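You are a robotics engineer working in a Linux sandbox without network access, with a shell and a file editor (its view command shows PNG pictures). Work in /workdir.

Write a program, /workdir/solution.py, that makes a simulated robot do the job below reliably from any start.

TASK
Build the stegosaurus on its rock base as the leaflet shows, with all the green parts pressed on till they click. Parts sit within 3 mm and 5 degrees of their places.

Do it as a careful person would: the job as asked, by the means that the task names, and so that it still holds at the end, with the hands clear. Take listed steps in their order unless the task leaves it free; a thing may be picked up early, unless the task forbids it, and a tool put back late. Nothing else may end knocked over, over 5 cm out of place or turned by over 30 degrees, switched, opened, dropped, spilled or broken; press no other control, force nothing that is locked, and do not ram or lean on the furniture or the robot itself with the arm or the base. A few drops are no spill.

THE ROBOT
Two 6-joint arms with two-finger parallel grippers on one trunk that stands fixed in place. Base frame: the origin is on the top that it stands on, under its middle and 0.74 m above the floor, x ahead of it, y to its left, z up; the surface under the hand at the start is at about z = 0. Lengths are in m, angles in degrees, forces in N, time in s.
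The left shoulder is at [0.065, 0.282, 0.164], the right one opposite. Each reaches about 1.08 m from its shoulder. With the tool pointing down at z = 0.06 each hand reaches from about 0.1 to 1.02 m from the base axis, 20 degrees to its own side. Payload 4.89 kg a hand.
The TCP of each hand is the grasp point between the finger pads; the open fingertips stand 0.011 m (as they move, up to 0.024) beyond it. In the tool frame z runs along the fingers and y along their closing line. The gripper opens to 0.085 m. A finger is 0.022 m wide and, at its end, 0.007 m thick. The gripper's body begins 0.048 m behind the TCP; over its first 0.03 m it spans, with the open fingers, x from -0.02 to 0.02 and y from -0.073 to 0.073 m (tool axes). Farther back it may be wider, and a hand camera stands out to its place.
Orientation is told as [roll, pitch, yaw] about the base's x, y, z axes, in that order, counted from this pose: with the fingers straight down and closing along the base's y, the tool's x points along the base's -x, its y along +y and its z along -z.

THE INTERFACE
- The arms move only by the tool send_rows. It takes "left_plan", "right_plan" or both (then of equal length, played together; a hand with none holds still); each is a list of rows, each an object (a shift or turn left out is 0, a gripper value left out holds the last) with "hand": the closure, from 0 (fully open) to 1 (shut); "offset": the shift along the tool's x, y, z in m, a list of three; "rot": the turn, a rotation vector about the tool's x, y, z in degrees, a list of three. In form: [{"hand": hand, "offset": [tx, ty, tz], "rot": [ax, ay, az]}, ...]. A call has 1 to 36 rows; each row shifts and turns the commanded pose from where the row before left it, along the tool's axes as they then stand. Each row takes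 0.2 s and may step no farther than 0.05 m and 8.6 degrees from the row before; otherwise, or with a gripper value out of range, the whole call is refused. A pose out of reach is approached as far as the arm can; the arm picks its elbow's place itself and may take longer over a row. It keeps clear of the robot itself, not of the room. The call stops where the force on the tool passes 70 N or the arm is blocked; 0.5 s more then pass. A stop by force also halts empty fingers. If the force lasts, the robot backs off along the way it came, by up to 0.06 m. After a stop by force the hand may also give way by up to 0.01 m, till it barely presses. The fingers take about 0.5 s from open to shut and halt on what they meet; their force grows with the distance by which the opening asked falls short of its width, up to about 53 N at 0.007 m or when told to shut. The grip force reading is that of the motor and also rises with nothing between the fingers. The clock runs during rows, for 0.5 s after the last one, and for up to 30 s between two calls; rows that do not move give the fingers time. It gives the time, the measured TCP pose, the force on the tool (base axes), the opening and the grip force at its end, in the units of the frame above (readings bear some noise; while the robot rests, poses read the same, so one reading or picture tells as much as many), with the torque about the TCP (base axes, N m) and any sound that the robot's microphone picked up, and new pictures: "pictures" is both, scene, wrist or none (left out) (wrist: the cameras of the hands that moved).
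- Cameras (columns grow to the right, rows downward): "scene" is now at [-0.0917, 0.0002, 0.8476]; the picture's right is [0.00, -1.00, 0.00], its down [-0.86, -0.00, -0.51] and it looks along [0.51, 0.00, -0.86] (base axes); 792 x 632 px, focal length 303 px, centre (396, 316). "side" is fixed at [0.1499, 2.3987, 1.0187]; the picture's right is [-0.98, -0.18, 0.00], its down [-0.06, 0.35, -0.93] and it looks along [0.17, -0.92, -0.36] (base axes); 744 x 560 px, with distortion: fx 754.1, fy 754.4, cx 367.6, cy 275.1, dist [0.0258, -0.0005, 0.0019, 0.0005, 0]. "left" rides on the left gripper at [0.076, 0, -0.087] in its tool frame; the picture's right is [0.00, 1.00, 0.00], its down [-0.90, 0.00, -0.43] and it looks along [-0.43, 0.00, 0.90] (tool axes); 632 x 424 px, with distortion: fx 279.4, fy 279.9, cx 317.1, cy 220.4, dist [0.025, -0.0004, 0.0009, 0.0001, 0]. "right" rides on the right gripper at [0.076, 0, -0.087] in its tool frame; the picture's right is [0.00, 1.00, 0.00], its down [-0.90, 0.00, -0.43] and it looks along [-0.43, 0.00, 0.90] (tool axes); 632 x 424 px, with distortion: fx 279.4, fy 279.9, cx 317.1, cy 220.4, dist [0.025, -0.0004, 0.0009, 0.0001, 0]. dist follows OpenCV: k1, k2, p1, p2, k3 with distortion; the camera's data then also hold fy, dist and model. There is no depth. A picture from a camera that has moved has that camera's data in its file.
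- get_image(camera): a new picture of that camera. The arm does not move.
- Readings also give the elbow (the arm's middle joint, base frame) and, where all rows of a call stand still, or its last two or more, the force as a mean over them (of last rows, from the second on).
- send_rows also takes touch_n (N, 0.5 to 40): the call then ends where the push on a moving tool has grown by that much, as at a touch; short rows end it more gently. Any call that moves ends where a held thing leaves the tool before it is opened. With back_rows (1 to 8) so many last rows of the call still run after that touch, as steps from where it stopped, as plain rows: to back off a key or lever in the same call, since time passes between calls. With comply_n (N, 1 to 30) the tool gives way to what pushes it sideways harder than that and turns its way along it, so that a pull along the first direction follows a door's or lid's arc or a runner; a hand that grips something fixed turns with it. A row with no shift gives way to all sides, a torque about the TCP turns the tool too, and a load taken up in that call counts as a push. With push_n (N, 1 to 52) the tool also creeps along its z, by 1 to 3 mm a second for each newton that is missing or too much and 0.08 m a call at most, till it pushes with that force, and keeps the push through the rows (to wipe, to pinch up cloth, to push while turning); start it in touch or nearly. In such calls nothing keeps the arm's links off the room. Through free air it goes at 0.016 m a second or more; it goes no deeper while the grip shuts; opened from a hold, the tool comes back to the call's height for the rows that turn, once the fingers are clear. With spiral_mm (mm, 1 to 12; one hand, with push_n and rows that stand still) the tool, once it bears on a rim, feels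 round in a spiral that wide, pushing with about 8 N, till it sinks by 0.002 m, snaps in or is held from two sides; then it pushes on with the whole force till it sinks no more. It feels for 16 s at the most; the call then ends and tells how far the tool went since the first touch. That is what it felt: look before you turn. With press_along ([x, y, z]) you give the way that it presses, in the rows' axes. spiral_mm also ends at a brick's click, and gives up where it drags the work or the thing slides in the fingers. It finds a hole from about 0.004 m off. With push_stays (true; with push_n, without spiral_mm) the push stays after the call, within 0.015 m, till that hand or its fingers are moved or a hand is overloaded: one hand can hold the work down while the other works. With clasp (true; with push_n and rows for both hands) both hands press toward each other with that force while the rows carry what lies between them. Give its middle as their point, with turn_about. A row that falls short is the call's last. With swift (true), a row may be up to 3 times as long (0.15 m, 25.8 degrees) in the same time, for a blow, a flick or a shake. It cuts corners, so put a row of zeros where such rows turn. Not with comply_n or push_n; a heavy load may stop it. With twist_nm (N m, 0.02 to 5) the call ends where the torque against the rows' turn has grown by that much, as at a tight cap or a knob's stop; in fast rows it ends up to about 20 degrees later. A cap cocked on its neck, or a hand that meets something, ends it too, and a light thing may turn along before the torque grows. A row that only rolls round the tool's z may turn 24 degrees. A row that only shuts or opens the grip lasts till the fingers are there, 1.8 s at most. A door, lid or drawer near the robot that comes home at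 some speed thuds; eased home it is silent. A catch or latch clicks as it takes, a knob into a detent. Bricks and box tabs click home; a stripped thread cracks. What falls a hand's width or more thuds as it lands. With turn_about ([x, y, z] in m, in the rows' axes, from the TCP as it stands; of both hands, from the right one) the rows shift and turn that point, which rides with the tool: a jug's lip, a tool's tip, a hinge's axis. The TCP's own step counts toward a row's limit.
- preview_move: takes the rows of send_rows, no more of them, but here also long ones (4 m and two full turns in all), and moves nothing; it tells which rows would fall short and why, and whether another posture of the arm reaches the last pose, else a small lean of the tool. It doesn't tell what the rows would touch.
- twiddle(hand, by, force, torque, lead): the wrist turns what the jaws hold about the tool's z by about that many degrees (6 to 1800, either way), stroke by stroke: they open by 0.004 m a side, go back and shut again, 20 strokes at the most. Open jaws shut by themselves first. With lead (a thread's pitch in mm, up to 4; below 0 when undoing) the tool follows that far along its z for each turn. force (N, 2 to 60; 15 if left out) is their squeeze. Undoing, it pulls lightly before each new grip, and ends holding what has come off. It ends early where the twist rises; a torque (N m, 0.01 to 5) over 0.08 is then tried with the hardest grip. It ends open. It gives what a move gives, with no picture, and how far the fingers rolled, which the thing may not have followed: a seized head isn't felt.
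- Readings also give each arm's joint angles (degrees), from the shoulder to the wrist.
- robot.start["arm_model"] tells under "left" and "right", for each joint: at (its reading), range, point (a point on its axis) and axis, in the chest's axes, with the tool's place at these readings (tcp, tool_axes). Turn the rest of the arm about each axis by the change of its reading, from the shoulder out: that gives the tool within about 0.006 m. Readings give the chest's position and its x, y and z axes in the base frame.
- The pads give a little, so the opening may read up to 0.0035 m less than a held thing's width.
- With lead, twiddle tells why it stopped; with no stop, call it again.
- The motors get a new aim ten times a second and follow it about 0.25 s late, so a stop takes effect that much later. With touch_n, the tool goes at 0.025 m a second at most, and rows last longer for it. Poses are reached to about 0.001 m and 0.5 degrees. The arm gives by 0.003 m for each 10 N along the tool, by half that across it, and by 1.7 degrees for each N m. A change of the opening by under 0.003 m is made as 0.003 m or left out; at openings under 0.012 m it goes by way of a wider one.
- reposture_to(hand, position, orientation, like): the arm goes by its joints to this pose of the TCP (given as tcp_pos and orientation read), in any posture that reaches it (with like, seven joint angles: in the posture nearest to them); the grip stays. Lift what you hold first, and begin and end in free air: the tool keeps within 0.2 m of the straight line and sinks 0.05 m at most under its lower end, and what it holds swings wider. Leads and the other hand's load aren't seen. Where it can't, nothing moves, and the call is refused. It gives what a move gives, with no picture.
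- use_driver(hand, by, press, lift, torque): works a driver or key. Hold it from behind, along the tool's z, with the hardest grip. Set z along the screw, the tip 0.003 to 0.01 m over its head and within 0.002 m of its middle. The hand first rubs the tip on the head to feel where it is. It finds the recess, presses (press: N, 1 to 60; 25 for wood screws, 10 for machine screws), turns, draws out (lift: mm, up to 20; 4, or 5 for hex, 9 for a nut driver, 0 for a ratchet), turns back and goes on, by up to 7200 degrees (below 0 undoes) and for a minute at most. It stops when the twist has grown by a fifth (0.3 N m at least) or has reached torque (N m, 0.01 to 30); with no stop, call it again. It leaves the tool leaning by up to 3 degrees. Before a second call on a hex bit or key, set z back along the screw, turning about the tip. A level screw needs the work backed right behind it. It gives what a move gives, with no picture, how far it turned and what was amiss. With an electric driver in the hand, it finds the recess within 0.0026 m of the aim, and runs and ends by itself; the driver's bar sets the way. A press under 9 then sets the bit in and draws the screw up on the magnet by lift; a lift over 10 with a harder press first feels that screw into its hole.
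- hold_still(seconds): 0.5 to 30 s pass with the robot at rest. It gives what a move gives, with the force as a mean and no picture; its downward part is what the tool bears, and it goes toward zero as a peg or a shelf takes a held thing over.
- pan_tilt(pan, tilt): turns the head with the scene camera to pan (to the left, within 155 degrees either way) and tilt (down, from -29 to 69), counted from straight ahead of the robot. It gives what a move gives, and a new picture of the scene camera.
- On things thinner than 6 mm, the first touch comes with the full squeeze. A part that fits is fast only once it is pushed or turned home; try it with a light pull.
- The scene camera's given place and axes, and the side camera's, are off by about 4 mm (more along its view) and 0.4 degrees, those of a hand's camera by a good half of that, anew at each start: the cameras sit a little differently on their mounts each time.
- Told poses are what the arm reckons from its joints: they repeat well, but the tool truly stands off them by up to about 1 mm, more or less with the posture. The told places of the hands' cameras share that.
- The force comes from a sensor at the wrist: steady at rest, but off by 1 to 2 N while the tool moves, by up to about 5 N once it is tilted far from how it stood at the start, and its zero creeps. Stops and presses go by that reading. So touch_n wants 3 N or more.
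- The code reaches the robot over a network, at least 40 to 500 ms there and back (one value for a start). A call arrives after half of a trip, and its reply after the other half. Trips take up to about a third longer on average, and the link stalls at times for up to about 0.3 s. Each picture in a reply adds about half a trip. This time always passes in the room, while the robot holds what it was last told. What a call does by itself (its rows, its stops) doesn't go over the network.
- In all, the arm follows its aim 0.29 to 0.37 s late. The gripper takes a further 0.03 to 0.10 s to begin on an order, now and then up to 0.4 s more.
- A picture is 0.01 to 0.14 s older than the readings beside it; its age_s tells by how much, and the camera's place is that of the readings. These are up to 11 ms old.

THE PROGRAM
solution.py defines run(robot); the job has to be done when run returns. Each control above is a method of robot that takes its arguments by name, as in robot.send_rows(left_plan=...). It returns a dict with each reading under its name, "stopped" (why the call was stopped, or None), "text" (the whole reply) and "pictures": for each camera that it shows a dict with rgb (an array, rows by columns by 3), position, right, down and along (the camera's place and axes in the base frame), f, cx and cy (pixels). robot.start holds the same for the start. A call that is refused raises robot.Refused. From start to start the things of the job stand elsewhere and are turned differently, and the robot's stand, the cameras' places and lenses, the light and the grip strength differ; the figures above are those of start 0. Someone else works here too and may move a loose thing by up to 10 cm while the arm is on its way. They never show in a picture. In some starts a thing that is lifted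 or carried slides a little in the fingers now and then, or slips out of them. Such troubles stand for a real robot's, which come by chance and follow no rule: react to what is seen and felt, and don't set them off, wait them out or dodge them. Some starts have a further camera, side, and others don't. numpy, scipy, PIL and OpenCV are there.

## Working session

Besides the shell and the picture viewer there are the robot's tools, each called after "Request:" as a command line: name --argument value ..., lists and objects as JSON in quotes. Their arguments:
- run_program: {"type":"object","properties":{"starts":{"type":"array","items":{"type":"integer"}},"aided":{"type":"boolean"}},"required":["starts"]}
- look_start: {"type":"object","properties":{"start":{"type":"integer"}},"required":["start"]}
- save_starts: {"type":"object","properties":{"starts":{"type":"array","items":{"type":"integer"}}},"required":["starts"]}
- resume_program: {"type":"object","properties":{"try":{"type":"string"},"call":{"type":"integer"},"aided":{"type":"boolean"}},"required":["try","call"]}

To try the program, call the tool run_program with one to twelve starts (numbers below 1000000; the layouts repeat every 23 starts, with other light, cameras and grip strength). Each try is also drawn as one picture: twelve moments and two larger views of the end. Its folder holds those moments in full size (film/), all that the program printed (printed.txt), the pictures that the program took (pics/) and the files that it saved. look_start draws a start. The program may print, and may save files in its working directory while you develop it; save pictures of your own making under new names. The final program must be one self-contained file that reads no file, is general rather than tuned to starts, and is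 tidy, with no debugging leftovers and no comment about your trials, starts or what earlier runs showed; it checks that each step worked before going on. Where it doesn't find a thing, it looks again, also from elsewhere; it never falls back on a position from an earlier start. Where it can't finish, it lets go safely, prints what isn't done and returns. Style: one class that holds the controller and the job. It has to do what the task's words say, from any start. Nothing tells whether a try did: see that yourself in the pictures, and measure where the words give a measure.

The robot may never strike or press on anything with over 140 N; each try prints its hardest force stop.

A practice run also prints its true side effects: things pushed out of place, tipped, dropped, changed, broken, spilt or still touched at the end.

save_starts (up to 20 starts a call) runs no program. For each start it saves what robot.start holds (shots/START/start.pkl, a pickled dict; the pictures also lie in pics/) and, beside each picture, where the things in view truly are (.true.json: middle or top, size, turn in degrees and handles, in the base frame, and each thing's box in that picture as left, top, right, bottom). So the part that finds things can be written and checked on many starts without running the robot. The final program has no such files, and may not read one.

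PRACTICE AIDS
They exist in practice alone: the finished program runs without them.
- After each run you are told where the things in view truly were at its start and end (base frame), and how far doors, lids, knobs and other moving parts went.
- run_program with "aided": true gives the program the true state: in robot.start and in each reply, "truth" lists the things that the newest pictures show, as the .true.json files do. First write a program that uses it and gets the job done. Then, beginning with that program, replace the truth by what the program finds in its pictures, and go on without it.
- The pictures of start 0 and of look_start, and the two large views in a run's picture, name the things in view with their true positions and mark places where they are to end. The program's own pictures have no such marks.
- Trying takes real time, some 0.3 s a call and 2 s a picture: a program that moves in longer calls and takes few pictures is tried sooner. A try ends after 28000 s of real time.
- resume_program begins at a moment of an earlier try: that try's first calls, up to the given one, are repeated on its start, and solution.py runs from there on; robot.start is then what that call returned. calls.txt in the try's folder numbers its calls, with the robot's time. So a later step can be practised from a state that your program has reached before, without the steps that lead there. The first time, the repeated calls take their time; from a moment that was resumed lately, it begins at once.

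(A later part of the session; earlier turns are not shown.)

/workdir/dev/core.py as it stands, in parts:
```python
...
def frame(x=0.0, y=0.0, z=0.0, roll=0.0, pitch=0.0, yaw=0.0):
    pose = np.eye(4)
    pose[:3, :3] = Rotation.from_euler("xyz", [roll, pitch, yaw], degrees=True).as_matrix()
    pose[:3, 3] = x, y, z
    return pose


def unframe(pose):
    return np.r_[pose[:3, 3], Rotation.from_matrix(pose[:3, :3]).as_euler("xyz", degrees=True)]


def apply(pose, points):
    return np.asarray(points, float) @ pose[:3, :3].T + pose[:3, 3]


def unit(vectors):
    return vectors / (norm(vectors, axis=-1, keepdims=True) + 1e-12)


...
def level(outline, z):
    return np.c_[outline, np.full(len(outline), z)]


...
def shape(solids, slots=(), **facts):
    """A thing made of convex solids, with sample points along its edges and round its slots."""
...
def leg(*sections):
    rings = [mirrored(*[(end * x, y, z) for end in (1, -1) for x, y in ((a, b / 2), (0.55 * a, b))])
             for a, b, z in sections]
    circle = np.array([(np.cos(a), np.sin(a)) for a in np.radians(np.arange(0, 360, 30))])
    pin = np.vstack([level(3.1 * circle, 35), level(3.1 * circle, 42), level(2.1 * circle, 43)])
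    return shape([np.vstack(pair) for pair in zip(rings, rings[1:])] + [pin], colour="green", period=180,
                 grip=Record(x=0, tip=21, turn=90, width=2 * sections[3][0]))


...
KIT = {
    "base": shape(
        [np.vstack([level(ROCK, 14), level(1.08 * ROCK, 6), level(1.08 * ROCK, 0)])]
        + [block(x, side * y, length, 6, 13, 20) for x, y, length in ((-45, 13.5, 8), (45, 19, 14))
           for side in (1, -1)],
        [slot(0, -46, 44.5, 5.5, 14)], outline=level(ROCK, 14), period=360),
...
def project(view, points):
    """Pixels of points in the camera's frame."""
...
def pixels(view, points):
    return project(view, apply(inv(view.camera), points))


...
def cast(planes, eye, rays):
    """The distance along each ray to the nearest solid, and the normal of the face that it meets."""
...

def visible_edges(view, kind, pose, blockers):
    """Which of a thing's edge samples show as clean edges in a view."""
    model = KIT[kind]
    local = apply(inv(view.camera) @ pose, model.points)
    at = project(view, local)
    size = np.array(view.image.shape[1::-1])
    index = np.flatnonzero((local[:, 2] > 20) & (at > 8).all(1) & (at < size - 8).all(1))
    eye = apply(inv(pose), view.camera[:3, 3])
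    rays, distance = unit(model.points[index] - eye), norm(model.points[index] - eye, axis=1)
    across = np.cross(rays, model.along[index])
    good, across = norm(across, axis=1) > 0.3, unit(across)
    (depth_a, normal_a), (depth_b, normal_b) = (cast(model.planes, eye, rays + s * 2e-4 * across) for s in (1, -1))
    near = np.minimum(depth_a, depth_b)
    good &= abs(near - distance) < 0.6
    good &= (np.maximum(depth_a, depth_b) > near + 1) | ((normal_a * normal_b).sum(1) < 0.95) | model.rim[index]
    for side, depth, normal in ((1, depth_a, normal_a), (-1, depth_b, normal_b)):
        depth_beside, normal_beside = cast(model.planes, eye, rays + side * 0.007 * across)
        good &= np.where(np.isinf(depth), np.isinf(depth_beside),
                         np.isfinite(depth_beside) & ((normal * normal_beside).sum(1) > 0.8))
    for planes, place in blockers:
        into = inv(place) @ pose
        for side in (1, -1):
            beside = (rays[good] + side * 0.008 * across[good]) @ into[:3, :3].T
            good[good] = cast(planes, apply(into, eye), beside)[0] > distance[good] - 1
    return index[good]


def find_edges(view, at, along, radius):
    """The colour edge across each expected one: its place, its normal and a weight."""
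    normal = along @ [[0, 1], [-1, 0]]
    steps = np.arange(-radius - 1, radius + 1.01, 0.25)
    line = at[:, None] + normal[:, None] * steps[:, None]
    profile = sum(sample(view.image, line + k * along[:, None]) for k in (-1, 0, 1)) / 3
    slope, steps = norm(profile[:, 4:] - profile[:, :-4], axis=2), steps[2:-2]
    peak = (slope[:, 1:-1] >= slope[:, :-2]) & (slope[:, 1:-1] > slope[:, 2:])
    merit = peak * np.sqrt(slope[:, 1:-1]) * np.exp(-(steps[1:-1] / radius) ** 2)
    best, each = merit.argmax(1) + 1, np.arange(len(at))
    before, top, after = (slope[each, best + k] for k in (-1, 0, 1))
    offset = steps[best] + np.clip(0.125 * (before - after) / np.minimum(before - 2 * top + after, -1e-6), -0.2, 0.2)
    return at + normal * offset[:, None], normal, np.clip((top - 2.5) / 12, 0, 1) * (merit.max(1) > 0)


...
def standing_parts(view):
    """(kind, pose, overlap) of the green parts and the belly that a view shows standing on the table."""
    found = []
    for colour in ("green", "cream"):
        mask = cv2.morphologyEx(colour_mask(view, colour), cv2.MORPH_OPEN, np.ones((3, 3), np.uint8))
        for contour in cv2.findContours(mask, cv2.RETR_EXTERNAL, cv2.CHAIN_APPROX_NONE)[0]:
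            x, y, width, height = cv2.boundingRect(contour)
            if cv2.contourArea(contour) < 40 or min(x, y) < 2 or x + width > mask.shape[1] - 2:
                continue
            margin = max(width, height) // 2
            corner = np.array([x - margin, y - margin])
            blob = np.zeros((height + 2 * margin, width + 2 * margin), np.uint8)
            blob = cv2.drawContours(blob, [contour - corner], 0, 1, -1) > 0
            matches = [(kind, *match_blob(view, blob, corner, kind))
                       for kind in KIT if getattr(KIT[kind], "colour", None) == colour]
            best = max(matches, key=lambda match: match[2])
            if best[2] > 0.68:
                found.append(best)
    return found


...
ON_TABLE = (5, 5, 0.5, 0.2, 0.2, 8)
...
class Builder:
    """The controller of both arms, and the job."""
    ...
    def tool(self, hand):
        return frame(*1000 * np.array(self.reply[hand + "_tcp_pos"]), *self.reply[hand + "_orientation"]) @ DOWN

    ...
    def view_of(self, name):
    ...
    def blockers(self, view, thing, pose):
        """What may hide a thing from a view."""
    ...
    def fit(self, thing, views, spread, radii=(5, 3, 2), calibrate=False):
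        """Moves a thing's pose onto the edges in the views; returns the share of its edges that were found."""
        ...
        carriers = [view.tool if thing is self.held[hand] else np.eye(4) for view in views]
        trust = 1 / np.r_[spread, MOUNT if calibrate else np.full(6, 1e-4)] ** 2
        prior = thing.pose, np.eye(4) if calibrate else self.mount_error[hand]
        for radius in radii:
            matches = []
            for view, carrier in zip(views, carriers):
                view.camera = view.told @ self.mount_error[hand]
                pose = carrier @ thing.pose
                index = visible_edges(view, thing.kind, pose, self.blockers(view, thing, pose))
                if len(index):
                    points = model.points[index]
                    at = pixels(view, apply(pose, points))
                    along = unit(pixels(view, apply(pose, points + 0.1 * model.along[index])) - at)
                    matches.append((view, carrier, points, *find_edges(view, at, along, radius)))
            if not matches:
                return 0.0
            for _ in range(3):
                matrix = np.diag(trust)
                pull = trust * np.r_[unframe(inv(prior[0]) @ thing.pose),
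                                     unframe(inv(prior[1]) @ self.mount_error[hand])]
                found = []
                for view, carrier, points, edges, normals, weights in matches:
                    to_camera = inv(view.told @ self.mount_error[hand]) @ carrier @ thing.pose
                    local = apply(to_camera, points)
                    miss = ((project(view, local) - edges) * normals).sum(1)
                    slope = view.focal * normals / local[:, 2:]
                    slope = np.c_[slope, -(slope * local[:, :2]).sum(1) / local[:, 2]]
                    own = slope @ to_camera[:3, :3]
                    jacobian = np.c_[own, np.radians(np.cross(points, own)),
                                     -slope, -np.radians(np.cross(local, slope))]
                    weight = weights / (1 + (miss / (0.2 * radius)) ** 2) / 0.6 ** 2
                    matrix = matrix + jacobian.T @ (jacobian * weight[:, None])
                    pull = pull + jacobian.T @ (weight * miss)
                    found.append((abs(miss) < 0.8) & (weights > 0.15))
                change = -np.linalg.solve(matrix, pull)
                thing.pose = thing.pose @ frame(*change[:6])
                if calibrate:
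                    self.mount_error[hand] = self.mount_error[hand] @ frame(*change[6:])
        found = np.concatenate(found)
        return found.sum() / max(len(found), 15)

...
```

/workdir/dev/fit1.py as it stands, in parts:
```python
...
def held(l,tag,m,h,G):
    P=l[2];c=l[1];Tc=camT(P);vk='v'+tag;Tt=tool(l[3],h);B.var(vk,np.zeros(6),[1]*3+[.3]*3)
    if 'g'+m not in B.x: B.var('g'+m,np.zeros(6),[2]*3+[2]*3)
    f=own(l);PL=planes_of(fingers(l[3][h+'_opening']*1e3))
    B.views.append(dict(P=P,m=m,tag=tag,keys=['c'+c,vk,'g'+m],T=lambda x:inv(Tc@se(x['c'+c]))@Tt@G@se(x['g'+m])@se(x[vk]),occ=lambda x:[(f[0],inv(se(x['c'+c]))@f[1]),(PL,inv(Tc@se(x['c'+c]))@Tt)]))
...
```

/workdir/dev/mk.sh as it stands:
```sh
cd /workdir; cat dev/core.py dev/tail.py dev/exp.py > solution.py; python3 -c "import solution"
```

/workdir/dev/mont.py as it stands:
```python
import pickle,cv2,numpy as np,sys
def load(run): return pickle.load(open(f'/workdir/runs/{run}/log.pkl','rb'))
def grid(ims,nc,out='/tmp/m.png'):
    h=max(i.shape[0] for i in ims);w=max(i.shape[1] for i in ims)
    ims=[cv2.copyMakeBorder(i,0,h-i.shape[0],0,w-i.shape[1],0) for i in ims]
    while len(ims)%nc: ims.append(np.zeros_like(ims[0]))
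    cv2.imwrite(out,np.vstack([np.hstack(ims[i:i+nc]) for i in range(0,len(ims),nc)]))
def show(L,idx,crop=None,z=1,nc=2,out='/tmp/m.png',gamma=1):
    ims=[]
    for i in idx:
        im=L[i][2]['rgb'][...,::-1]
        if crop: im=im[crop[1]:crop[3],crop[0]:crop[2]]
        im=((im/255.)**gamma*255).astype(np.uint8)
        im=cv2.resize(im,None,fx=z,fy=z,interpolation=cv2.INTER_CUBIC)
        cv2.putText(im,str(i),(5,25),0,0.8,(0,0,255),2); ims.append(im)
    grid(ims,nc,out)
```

View /tmp/m.png

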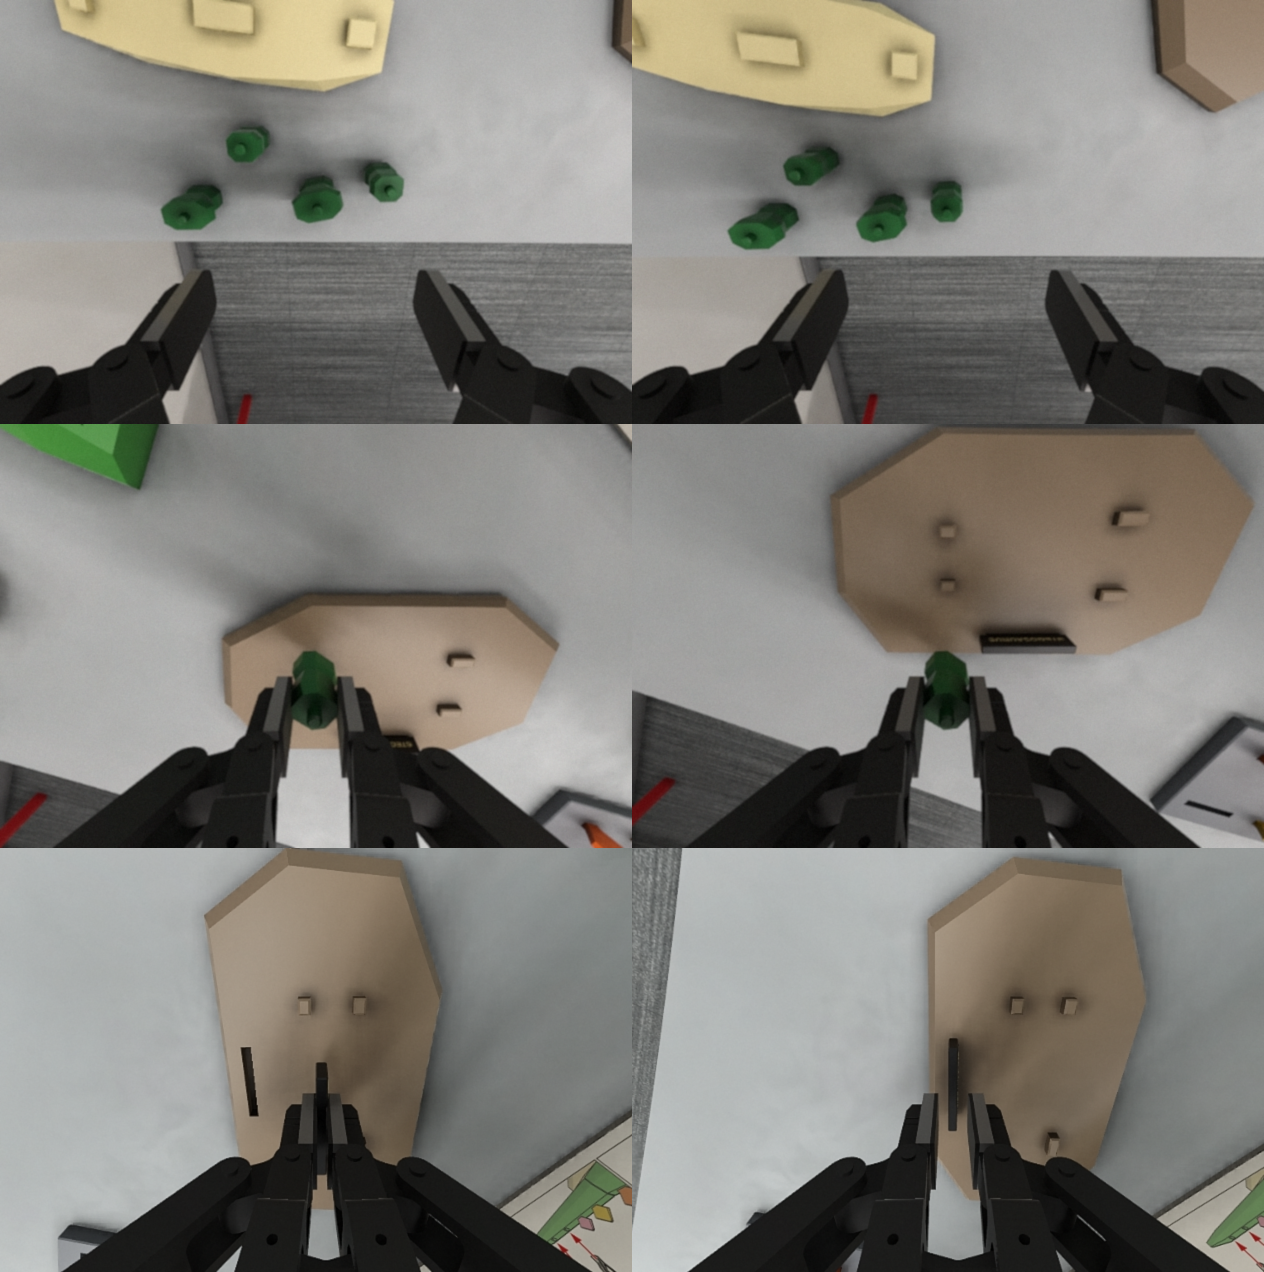

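```bash
cd /workdir; cat > dev/off.py <<'E'
# offline helpers
import sys,json,pickle,time; sys.path.insert(0,'/workdir/dev'); sys.path.insert(0,'/workdir')
from core import *
from mont import grid
np.set_printoptions(suppress=True,precision=2,linewidth=170)
def pic(run,n):
    j=json.load(open(f'/workdir/runs/{run}/pics/{n}.json'));j['rgb']=cv2.imread(f'/workdir/runs/{run}/pics/{n}.png')[...,::-1];return j
def state(f):
    b=Builder.__new__(Builder);vars(b).update(pickle.load(open(f'/workdir/runs/{f}.pkl','rb'))[0]);return b
def view(b,h,P,opening=85):
    b.reply={'pictures':{h:P},h+'_opening':opening/1000};return b.view_of(h)
def draw(b,v,thing,size=420,gamma=.7):
    pose=v.tool@thing.pose if thing is b.held[v.hand] else thing.pose;m=KIT[thing.kind]
    ix=visible_edges(v,thing.kind,pose,b.blockers(v,thing,pose));al=pixels(v,apply(pose,m.corners));al=np.clip(al,0,[632,424])
    c=(al.min(0)+al.max(0))/2;z=min(7,size/(np.ptp(al,axis=0).max()+16));A=np.array([[z,0,size/2-z*c[0]],[0,z,size/2-z*c[1]]])
    im=cv2.warpAffine(((np.clip(v.image[...,::-1],0,255)/255.)**gamma*255).astype(np.uint8),A,(size,size),flags=cv2.INTER_CUBIC)
    if len(ix):
        at=pixels(v,apply(pose,m.points[ix]));along=unit(pixels(v,apply(pose,m.points[ix]+.1*m.along[ix]))-at);q,n,w=find_edges(v,at,along,2);r=((at-q)*n).sum(1)
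        for p,r,w in zip(at,r,w): cv2.circle(im,tuple(((A@[*p,1])*16).astype(int)),16,(255,0,0) if w<.15 else (255,255,255) if abs(r)<.6 else (0,0,255),-1,cv2.LINE_AA,4)
    return im
E
cat runs/011_start5/pics/058_right.json | cut -c1-400; cat > /tmp/t2.py <<'E'
import sys; sys.path.insert(0,'/workdir/dev')
from off import *
b=state('011_start5/done_plaque');ims=[]
for n in('058','059','060'):
    v=view(b,'right',pic('011_start5',n+'_right'),85 if n!='060' else 36)
    for kind,pose,s in standing_parts(v):
        if 'leg' not in kind: continue
        print(n,kind,unframe(pose)[[0,1,5]],round(s,2));R=[];t=time.time()
        b.things=[]
        for k in('thin leg','thick leg'):
            for yaw in range(0,180,20):
                th=Record(kind=k,pose=frame(*pose[:3,3],yaw=yaw));R.append((b.fit(th,[v],ON_TABLE,(4,2)),k,unframe(th.pose)[[0,1,5]],th))
        R.sort(key=lambda r:-r[0]);print('    ',round(time.time()-t,1),[(round(float(r[0]),2),r[1][:5],int(r[2][2])) for r in R[:6]],R[0][2]);ims.append(draw(b,v,R[0][3],300))
grid(ims,5)
E
python3 /tmp/t2.py
```

```text
{"position": [0.5728, -0.3304, 0.2075], "right": [-0.0031, 1.0, 0.0009], "down": [0.9044, 0.0024, 0.4268], "along": [0.4268, 0.0021, -0.9044], "f": 279.4, "cx": 317.1, "cy": 220.4, "fy": 279.9, "dist": [0.025, -0.0004, 0.0009, 0.0001, 0], "model": "radial", "age_s": 0.111}
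058 thick leg [ 650.95 -417.26   90.  ] 0.86
     0.2 [(0.74, 'thick', 91), (0.72, 'thick', 91), (0.3, 'thick', 62), (0.25, 'thick', 134), (0.23, 'thick', 118), (0.22, 'thick', 17)] [ 649.22 -416.29   91.1 ]
058 thick leg [ 644.22 -328.52  104.  ] 0.84
     0.2 [(0.68, 'thick', 102), (0.37, 'thick', 113), (0.31, 'thick', 141), (0.29, 'thick', 86), (0.26, 'thick', 161), (0.26, 'thin ', 16)] [ 642.35 -328.92  102.78]
058 thin leg [ 631.74 -282.03   12.  ] 0.79
     0.2 [(0.68, 'thin ', 86), (0.48, 'thin ', 156), (0.47, 'thin ', 137), (0.43, 'thin ', 39), (0.41, 'thin ', 14), (0.36, 'thick', 44)] [ 629.69 -283.45   86.8 ]
058 thin leg [ 605.7  -374.76  100.  ] 0.83
     0.2 [(0.63, 'thin ', 94), (0.48, 'thin ', 124), (0.47, 'thin ', 88), (0.45, 'thin ', 138), (0.44, 'thick', 99), (0.37, 'thick', 161)] [ 604.59 -373.92   94.92]
059 thick leg [ 645.03 -329.11  110.  ] 0.84
     0.2 [(0.81, 'thick', 102), (0.71, 'thick', 106), (0.27, 'thick', 82), (0.26, 'thick', 45), (0.24, 'thick', 62), (0.24, 'thick', 138)] [ 642.9  -328.66  102.75]
059 thin leg [ 632.01 -283.02  140.  ] 0.84
     0.2 [(0.64, 'thin ', 92), (0.61, 'thin ', 90), (0.42, 'thick', 0), (0.39, 'thin ', 130), (0.36, 'thin ', 124), (0.34, 'thin ', 47)] [ 630.24 -283.27   92.52]
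059 thin leg [ 606.73 -375.72  116.  ] 0.75
     0.2 [(0.53, 'thin ', 90), (0.52, 'thin ', 90), (0.36, 'thin ', 122), (0.35, 'thick', 130), (0.35, 'thin ', -2), (0.33, 'thin ', 166)] [ 604.87 -373.71   90.3 ]
060 thin leg [ 631.72 -281.56   68.  ] 0.84
     0.2 [(0.68, 'thin ', 91), (0.58, 'thin ', 88), (0.38, 'thin ', 31), (0.36, 'thin ', 133), (0.35, 'thin ', 14), (0.34, 'thin ', 157)] [ 630.35 -283.08   91.53]
060 thick leg [ 644.84 -328.26  104.  ] 0.86
     0.2 [(0.58, 'thick', 103), (0.29, 'thick', 113), (0.26, 'thick', 86), (0.24, 'thick', 142), (0.23, 'thick', 65), (0.2, 'thick', 156)] [ 642.95 -328.47  103.18]
060 thin leg [ 607.07 -375.52   98.  ] 0.75
     0.2 [(0.26, 'thick', 138), (0.23, 'thin ', 94), (0.22, 'thin ', -1), (0.21, 'thin ', 165), (0.21, 'thin ', 43), (0.2, 'thick', 117)] [ 607.11 -374.99  138.78]
```

View /tmp/m.png

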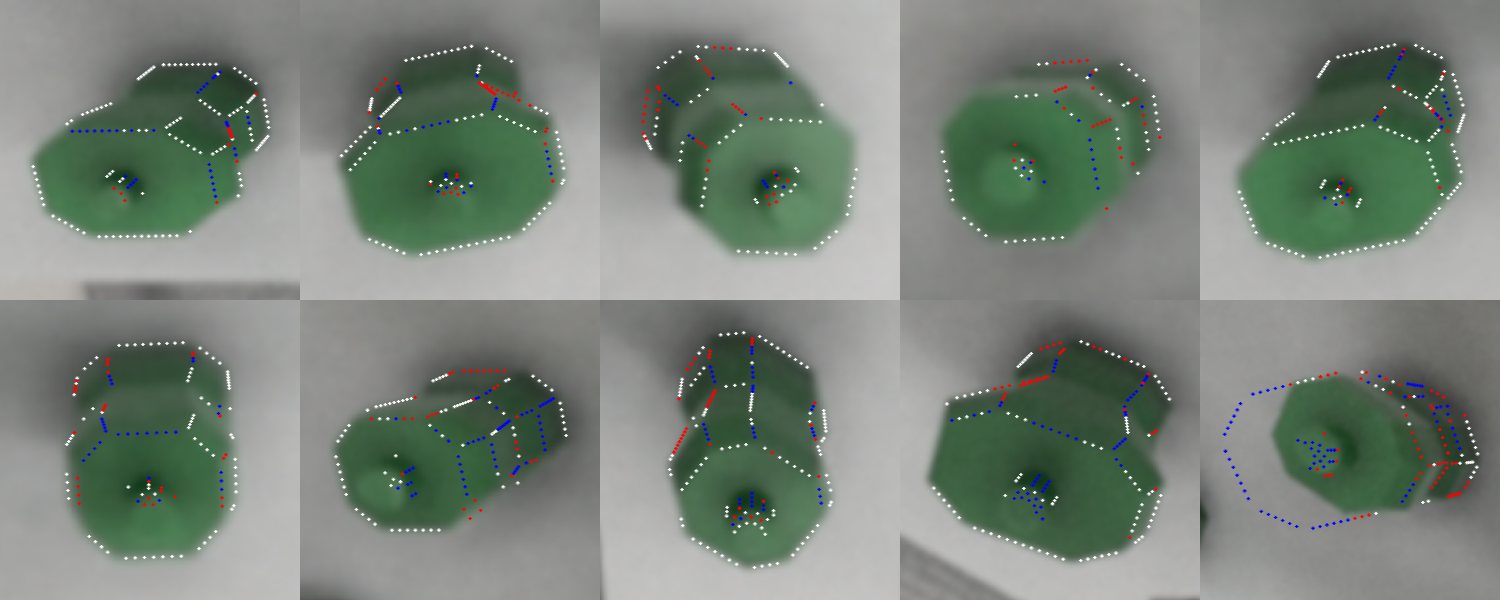

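```bash
cd /workdir; python3 - <<'E'
s=open('dev/core.py').read()
a=s.index('def visible_edges');b=s.index('def find_edges')
s=s[:a]+'''def visible_edges(view, kind, pose, blockers):
    """Which of a thing's edge samples show as clean edges in a view, and which of those are outlines."""
    model = KIT[kind]
    local = apply(inv(view.camera) @ pose, model.points)
    at = project(view, local)
    size = np.array(view.image.shape[1::-1])
    index = np.flatnonzero((local[:, 2] > 20) & (at > 8).all(1) & (at < size - 8).all(1))
    eye = apply(inv(pose), view.camera[:3, 3])
    rays, distance = unit(model.points[index] - eye), norm(model.points[index] - eye, axis=1)
    across = np.cross(rays, model.along[index])
    good, across = norm(across, axis=1) > 0.3, unit(across)
    (depth_a, normal_a), (depth_b, normal_b) = (cast(model.planes, eye, rays + s * 2e-4 * across) for s in (1, -1))
    near, far = np.minimum(depth_a, depth_b), np.maximum(depth_a, depth_b)
    outline = np.isinf(far)
    good &= abs(near - distance) < np.where(outline, 1.5, 0.5)
    good &= (far > near + 1) | ((normal_a * normal_b).sum(1) < 0.95) | model.rim[index]
    for side, depth, normal in ((1, depth_a, normal_a), (-1, depth_b, normal_b)):
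        depth_beside, normal_beside = cast(model.planes, eye, rays + side * 0.007 * across)
        good &= (np.isinf(depth) == np.isinf(depth_beside)) & (outline | ((normal * normal_beside).sum(1) > 0.8))
    for planes, place in blockers:
        into = inv(place) @ pose
        for side in (1, -1):
            beside = (rays[good] + side * 0.008 * across[good]) @ into[:3, :3].T
            good[good] = cast(planes, apply(into, eye), beside)[0] > distance[good] - 1
    return index[good], (outline | model.rim[index])[good]


'''+s[b:]
s=s.replace("index = visible_edges(view, thing.kind, pose, self.blockers(view, thing, pose))","index, outline = visible_edges(view, thing.kind, pose, self.blockers(view, thing, pose))")
s=s.replace("matches.append((view, carrier, points, *find_edges(view, at, along, radius)))","worth = np.where(outline, 1.0, 0.3)\n                    matches.append((view, carrier, points, worth, *find_edges(view, at, along, radius)))")
s=s.replace("for view, carrier, points, edges, normals, weights in matches:","for view, carrier, points, worth, edges, normals, weights in matches:")
s=s.replace("                found = []\n                for view, carrier","                found = expected = 0.0\n                for view, carrier")
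s=s.replace("weight = weights / (1","weight = worth * weights / (1")
s=s.replace("                    found.append((abs(miss) < 0.8) & (weights > 0.15))\n","                    found += (worth * np.exp(-(miss / 0.8) ** 2) * (weights > 0.15)).sum()\n                    expected += worth.sum()\n")
s=s.replace("        found = np.concatenate(found)\n        return found.sum() / max(len(found), 15)","        return found / max(expected, 10)")
s=s.replace("level(3.1 * circle, 35), ","level(3.1 * circle, 35.9), ")
open('dev/core.py','w').write(s)
s=open('dev/off.py').read().replace("b.blockers(v,thing,pose));","b.blockers(v,thing,pose))[0];");open('dev/off.py','w').write(s)
E
python3 /tmp/t2.py
```

```text
058 thick leg [ 650.95 -417.26   90.  ] 0.86
     0.2 [(0.84, 'thick', 92), (0.83, 'thick', 91), (0.28, 'thick', 63), (0.26, 'thick', 109), (0.25, 'thick', 48), (0.22, 'thick', 1)] [ 649.29 -416.32   92.13]
058 thick leg [ 644.22 -328.52  104.  ] 0.84
     0.2 [(0.75, 'thick', 103), (0.46, 'thick', 111), (0.24, 'thick', 63), (0.23, 'thick', 155), (0.23, 'thick', 83), (0.22, 'thin ', 3)] [ 642.43 -328.8   103.26]
058 thin leg [ 631.74 -282.03   12.  ] 0.79
     0.2 [(0.73, 'thin ', 89), (0.61, 'thin ', 90), (0.47, 'thin ', 71), (0.42, 'thick', 50), (0.41, 'thick', 45), (0.38, 'thin ', 12)] [ 629.77 -283.37   89.7 ]
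058 thin leg [ 605.7  -374.76  100.  ] 0.83
     0.2 [(0.6, 'thin ', 95), (0.56, 'thin ', 92), (0.48, 'thin ', 140), (0.43, 'thin ', 120), (0.38, 'thin ', 64), (0.36, 'thin ', 44)] [ 604.66 -374.03   95.67]
059 thick leg [ 645.03 -329.11  110.  ] 0.84
     0.2 [(0.87, 'thick', 103), (0.56, 'thick', 107), (0.3, 'thick', 85), (0.26, 'thick', 65), (0.25, 'thick', 167), (0.24, 'thin ', 17)] [ 642.99 -328.69  103.13]
059 thin leg [ 632.01 -283.02  140.  ] 0.84
     0.2 [(0.69, 'thin ', 95), (0.66, 'thin ', 86), (0.48, 'thin ', 48), (0.45, 'thin ', 136), (0.45, 'thin ', 57), (0.43, 'thin ', 115)] [ 630.31 -283.19   95.48]
059 thin leg [ 606.73 -375.72  116.  ] 0.75
     0.2 [(0.65, 'thin ', 91), (0.63, 'thin ', 92), (0.45, 'thin ', 123), (0.37, 'thin ', 155), (0.36, 'thin ', 139), (0.32, 'thin ', 2)] [ 604.85 -373.89   91.34]
060 thin leg [ 631.72 -281.56   68.  ] 0.84
     0.2 [(0.75, 'thin ', 91), (0.71, 'thin ', 89), (0.4, 'thin ', 135), (0.38, 'thin ', 70), (0.33, 'thin ', 127), (0.33, 'thin ', 16)] [ 630.45 -282.99   91.98]
060 thick leg [ 644.84 -328.26  104.  ] 0.86
     0.2 [(0.68, 'thick', 102), (0.29, 'thick', 114), (0.25, 'thick', 65), (0.25, 'thick', 85), (0.24, 'thick', 138), (0.18, 'thick', 154)] [ 643.11 -328.54  102.97]
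060 thin leg [ 607.07 -375.52   98.  ] 0.75
     0.2 [(0.33, 'thin ', 93), (0.31, 'thin ', 87), (0.31, 'thick', 136), (0.27, 'thin ', 0), (0.22, 'thin ', 124), (0.22, 'thick', 154)] [ 606.87 -375.57   94.  ]
```

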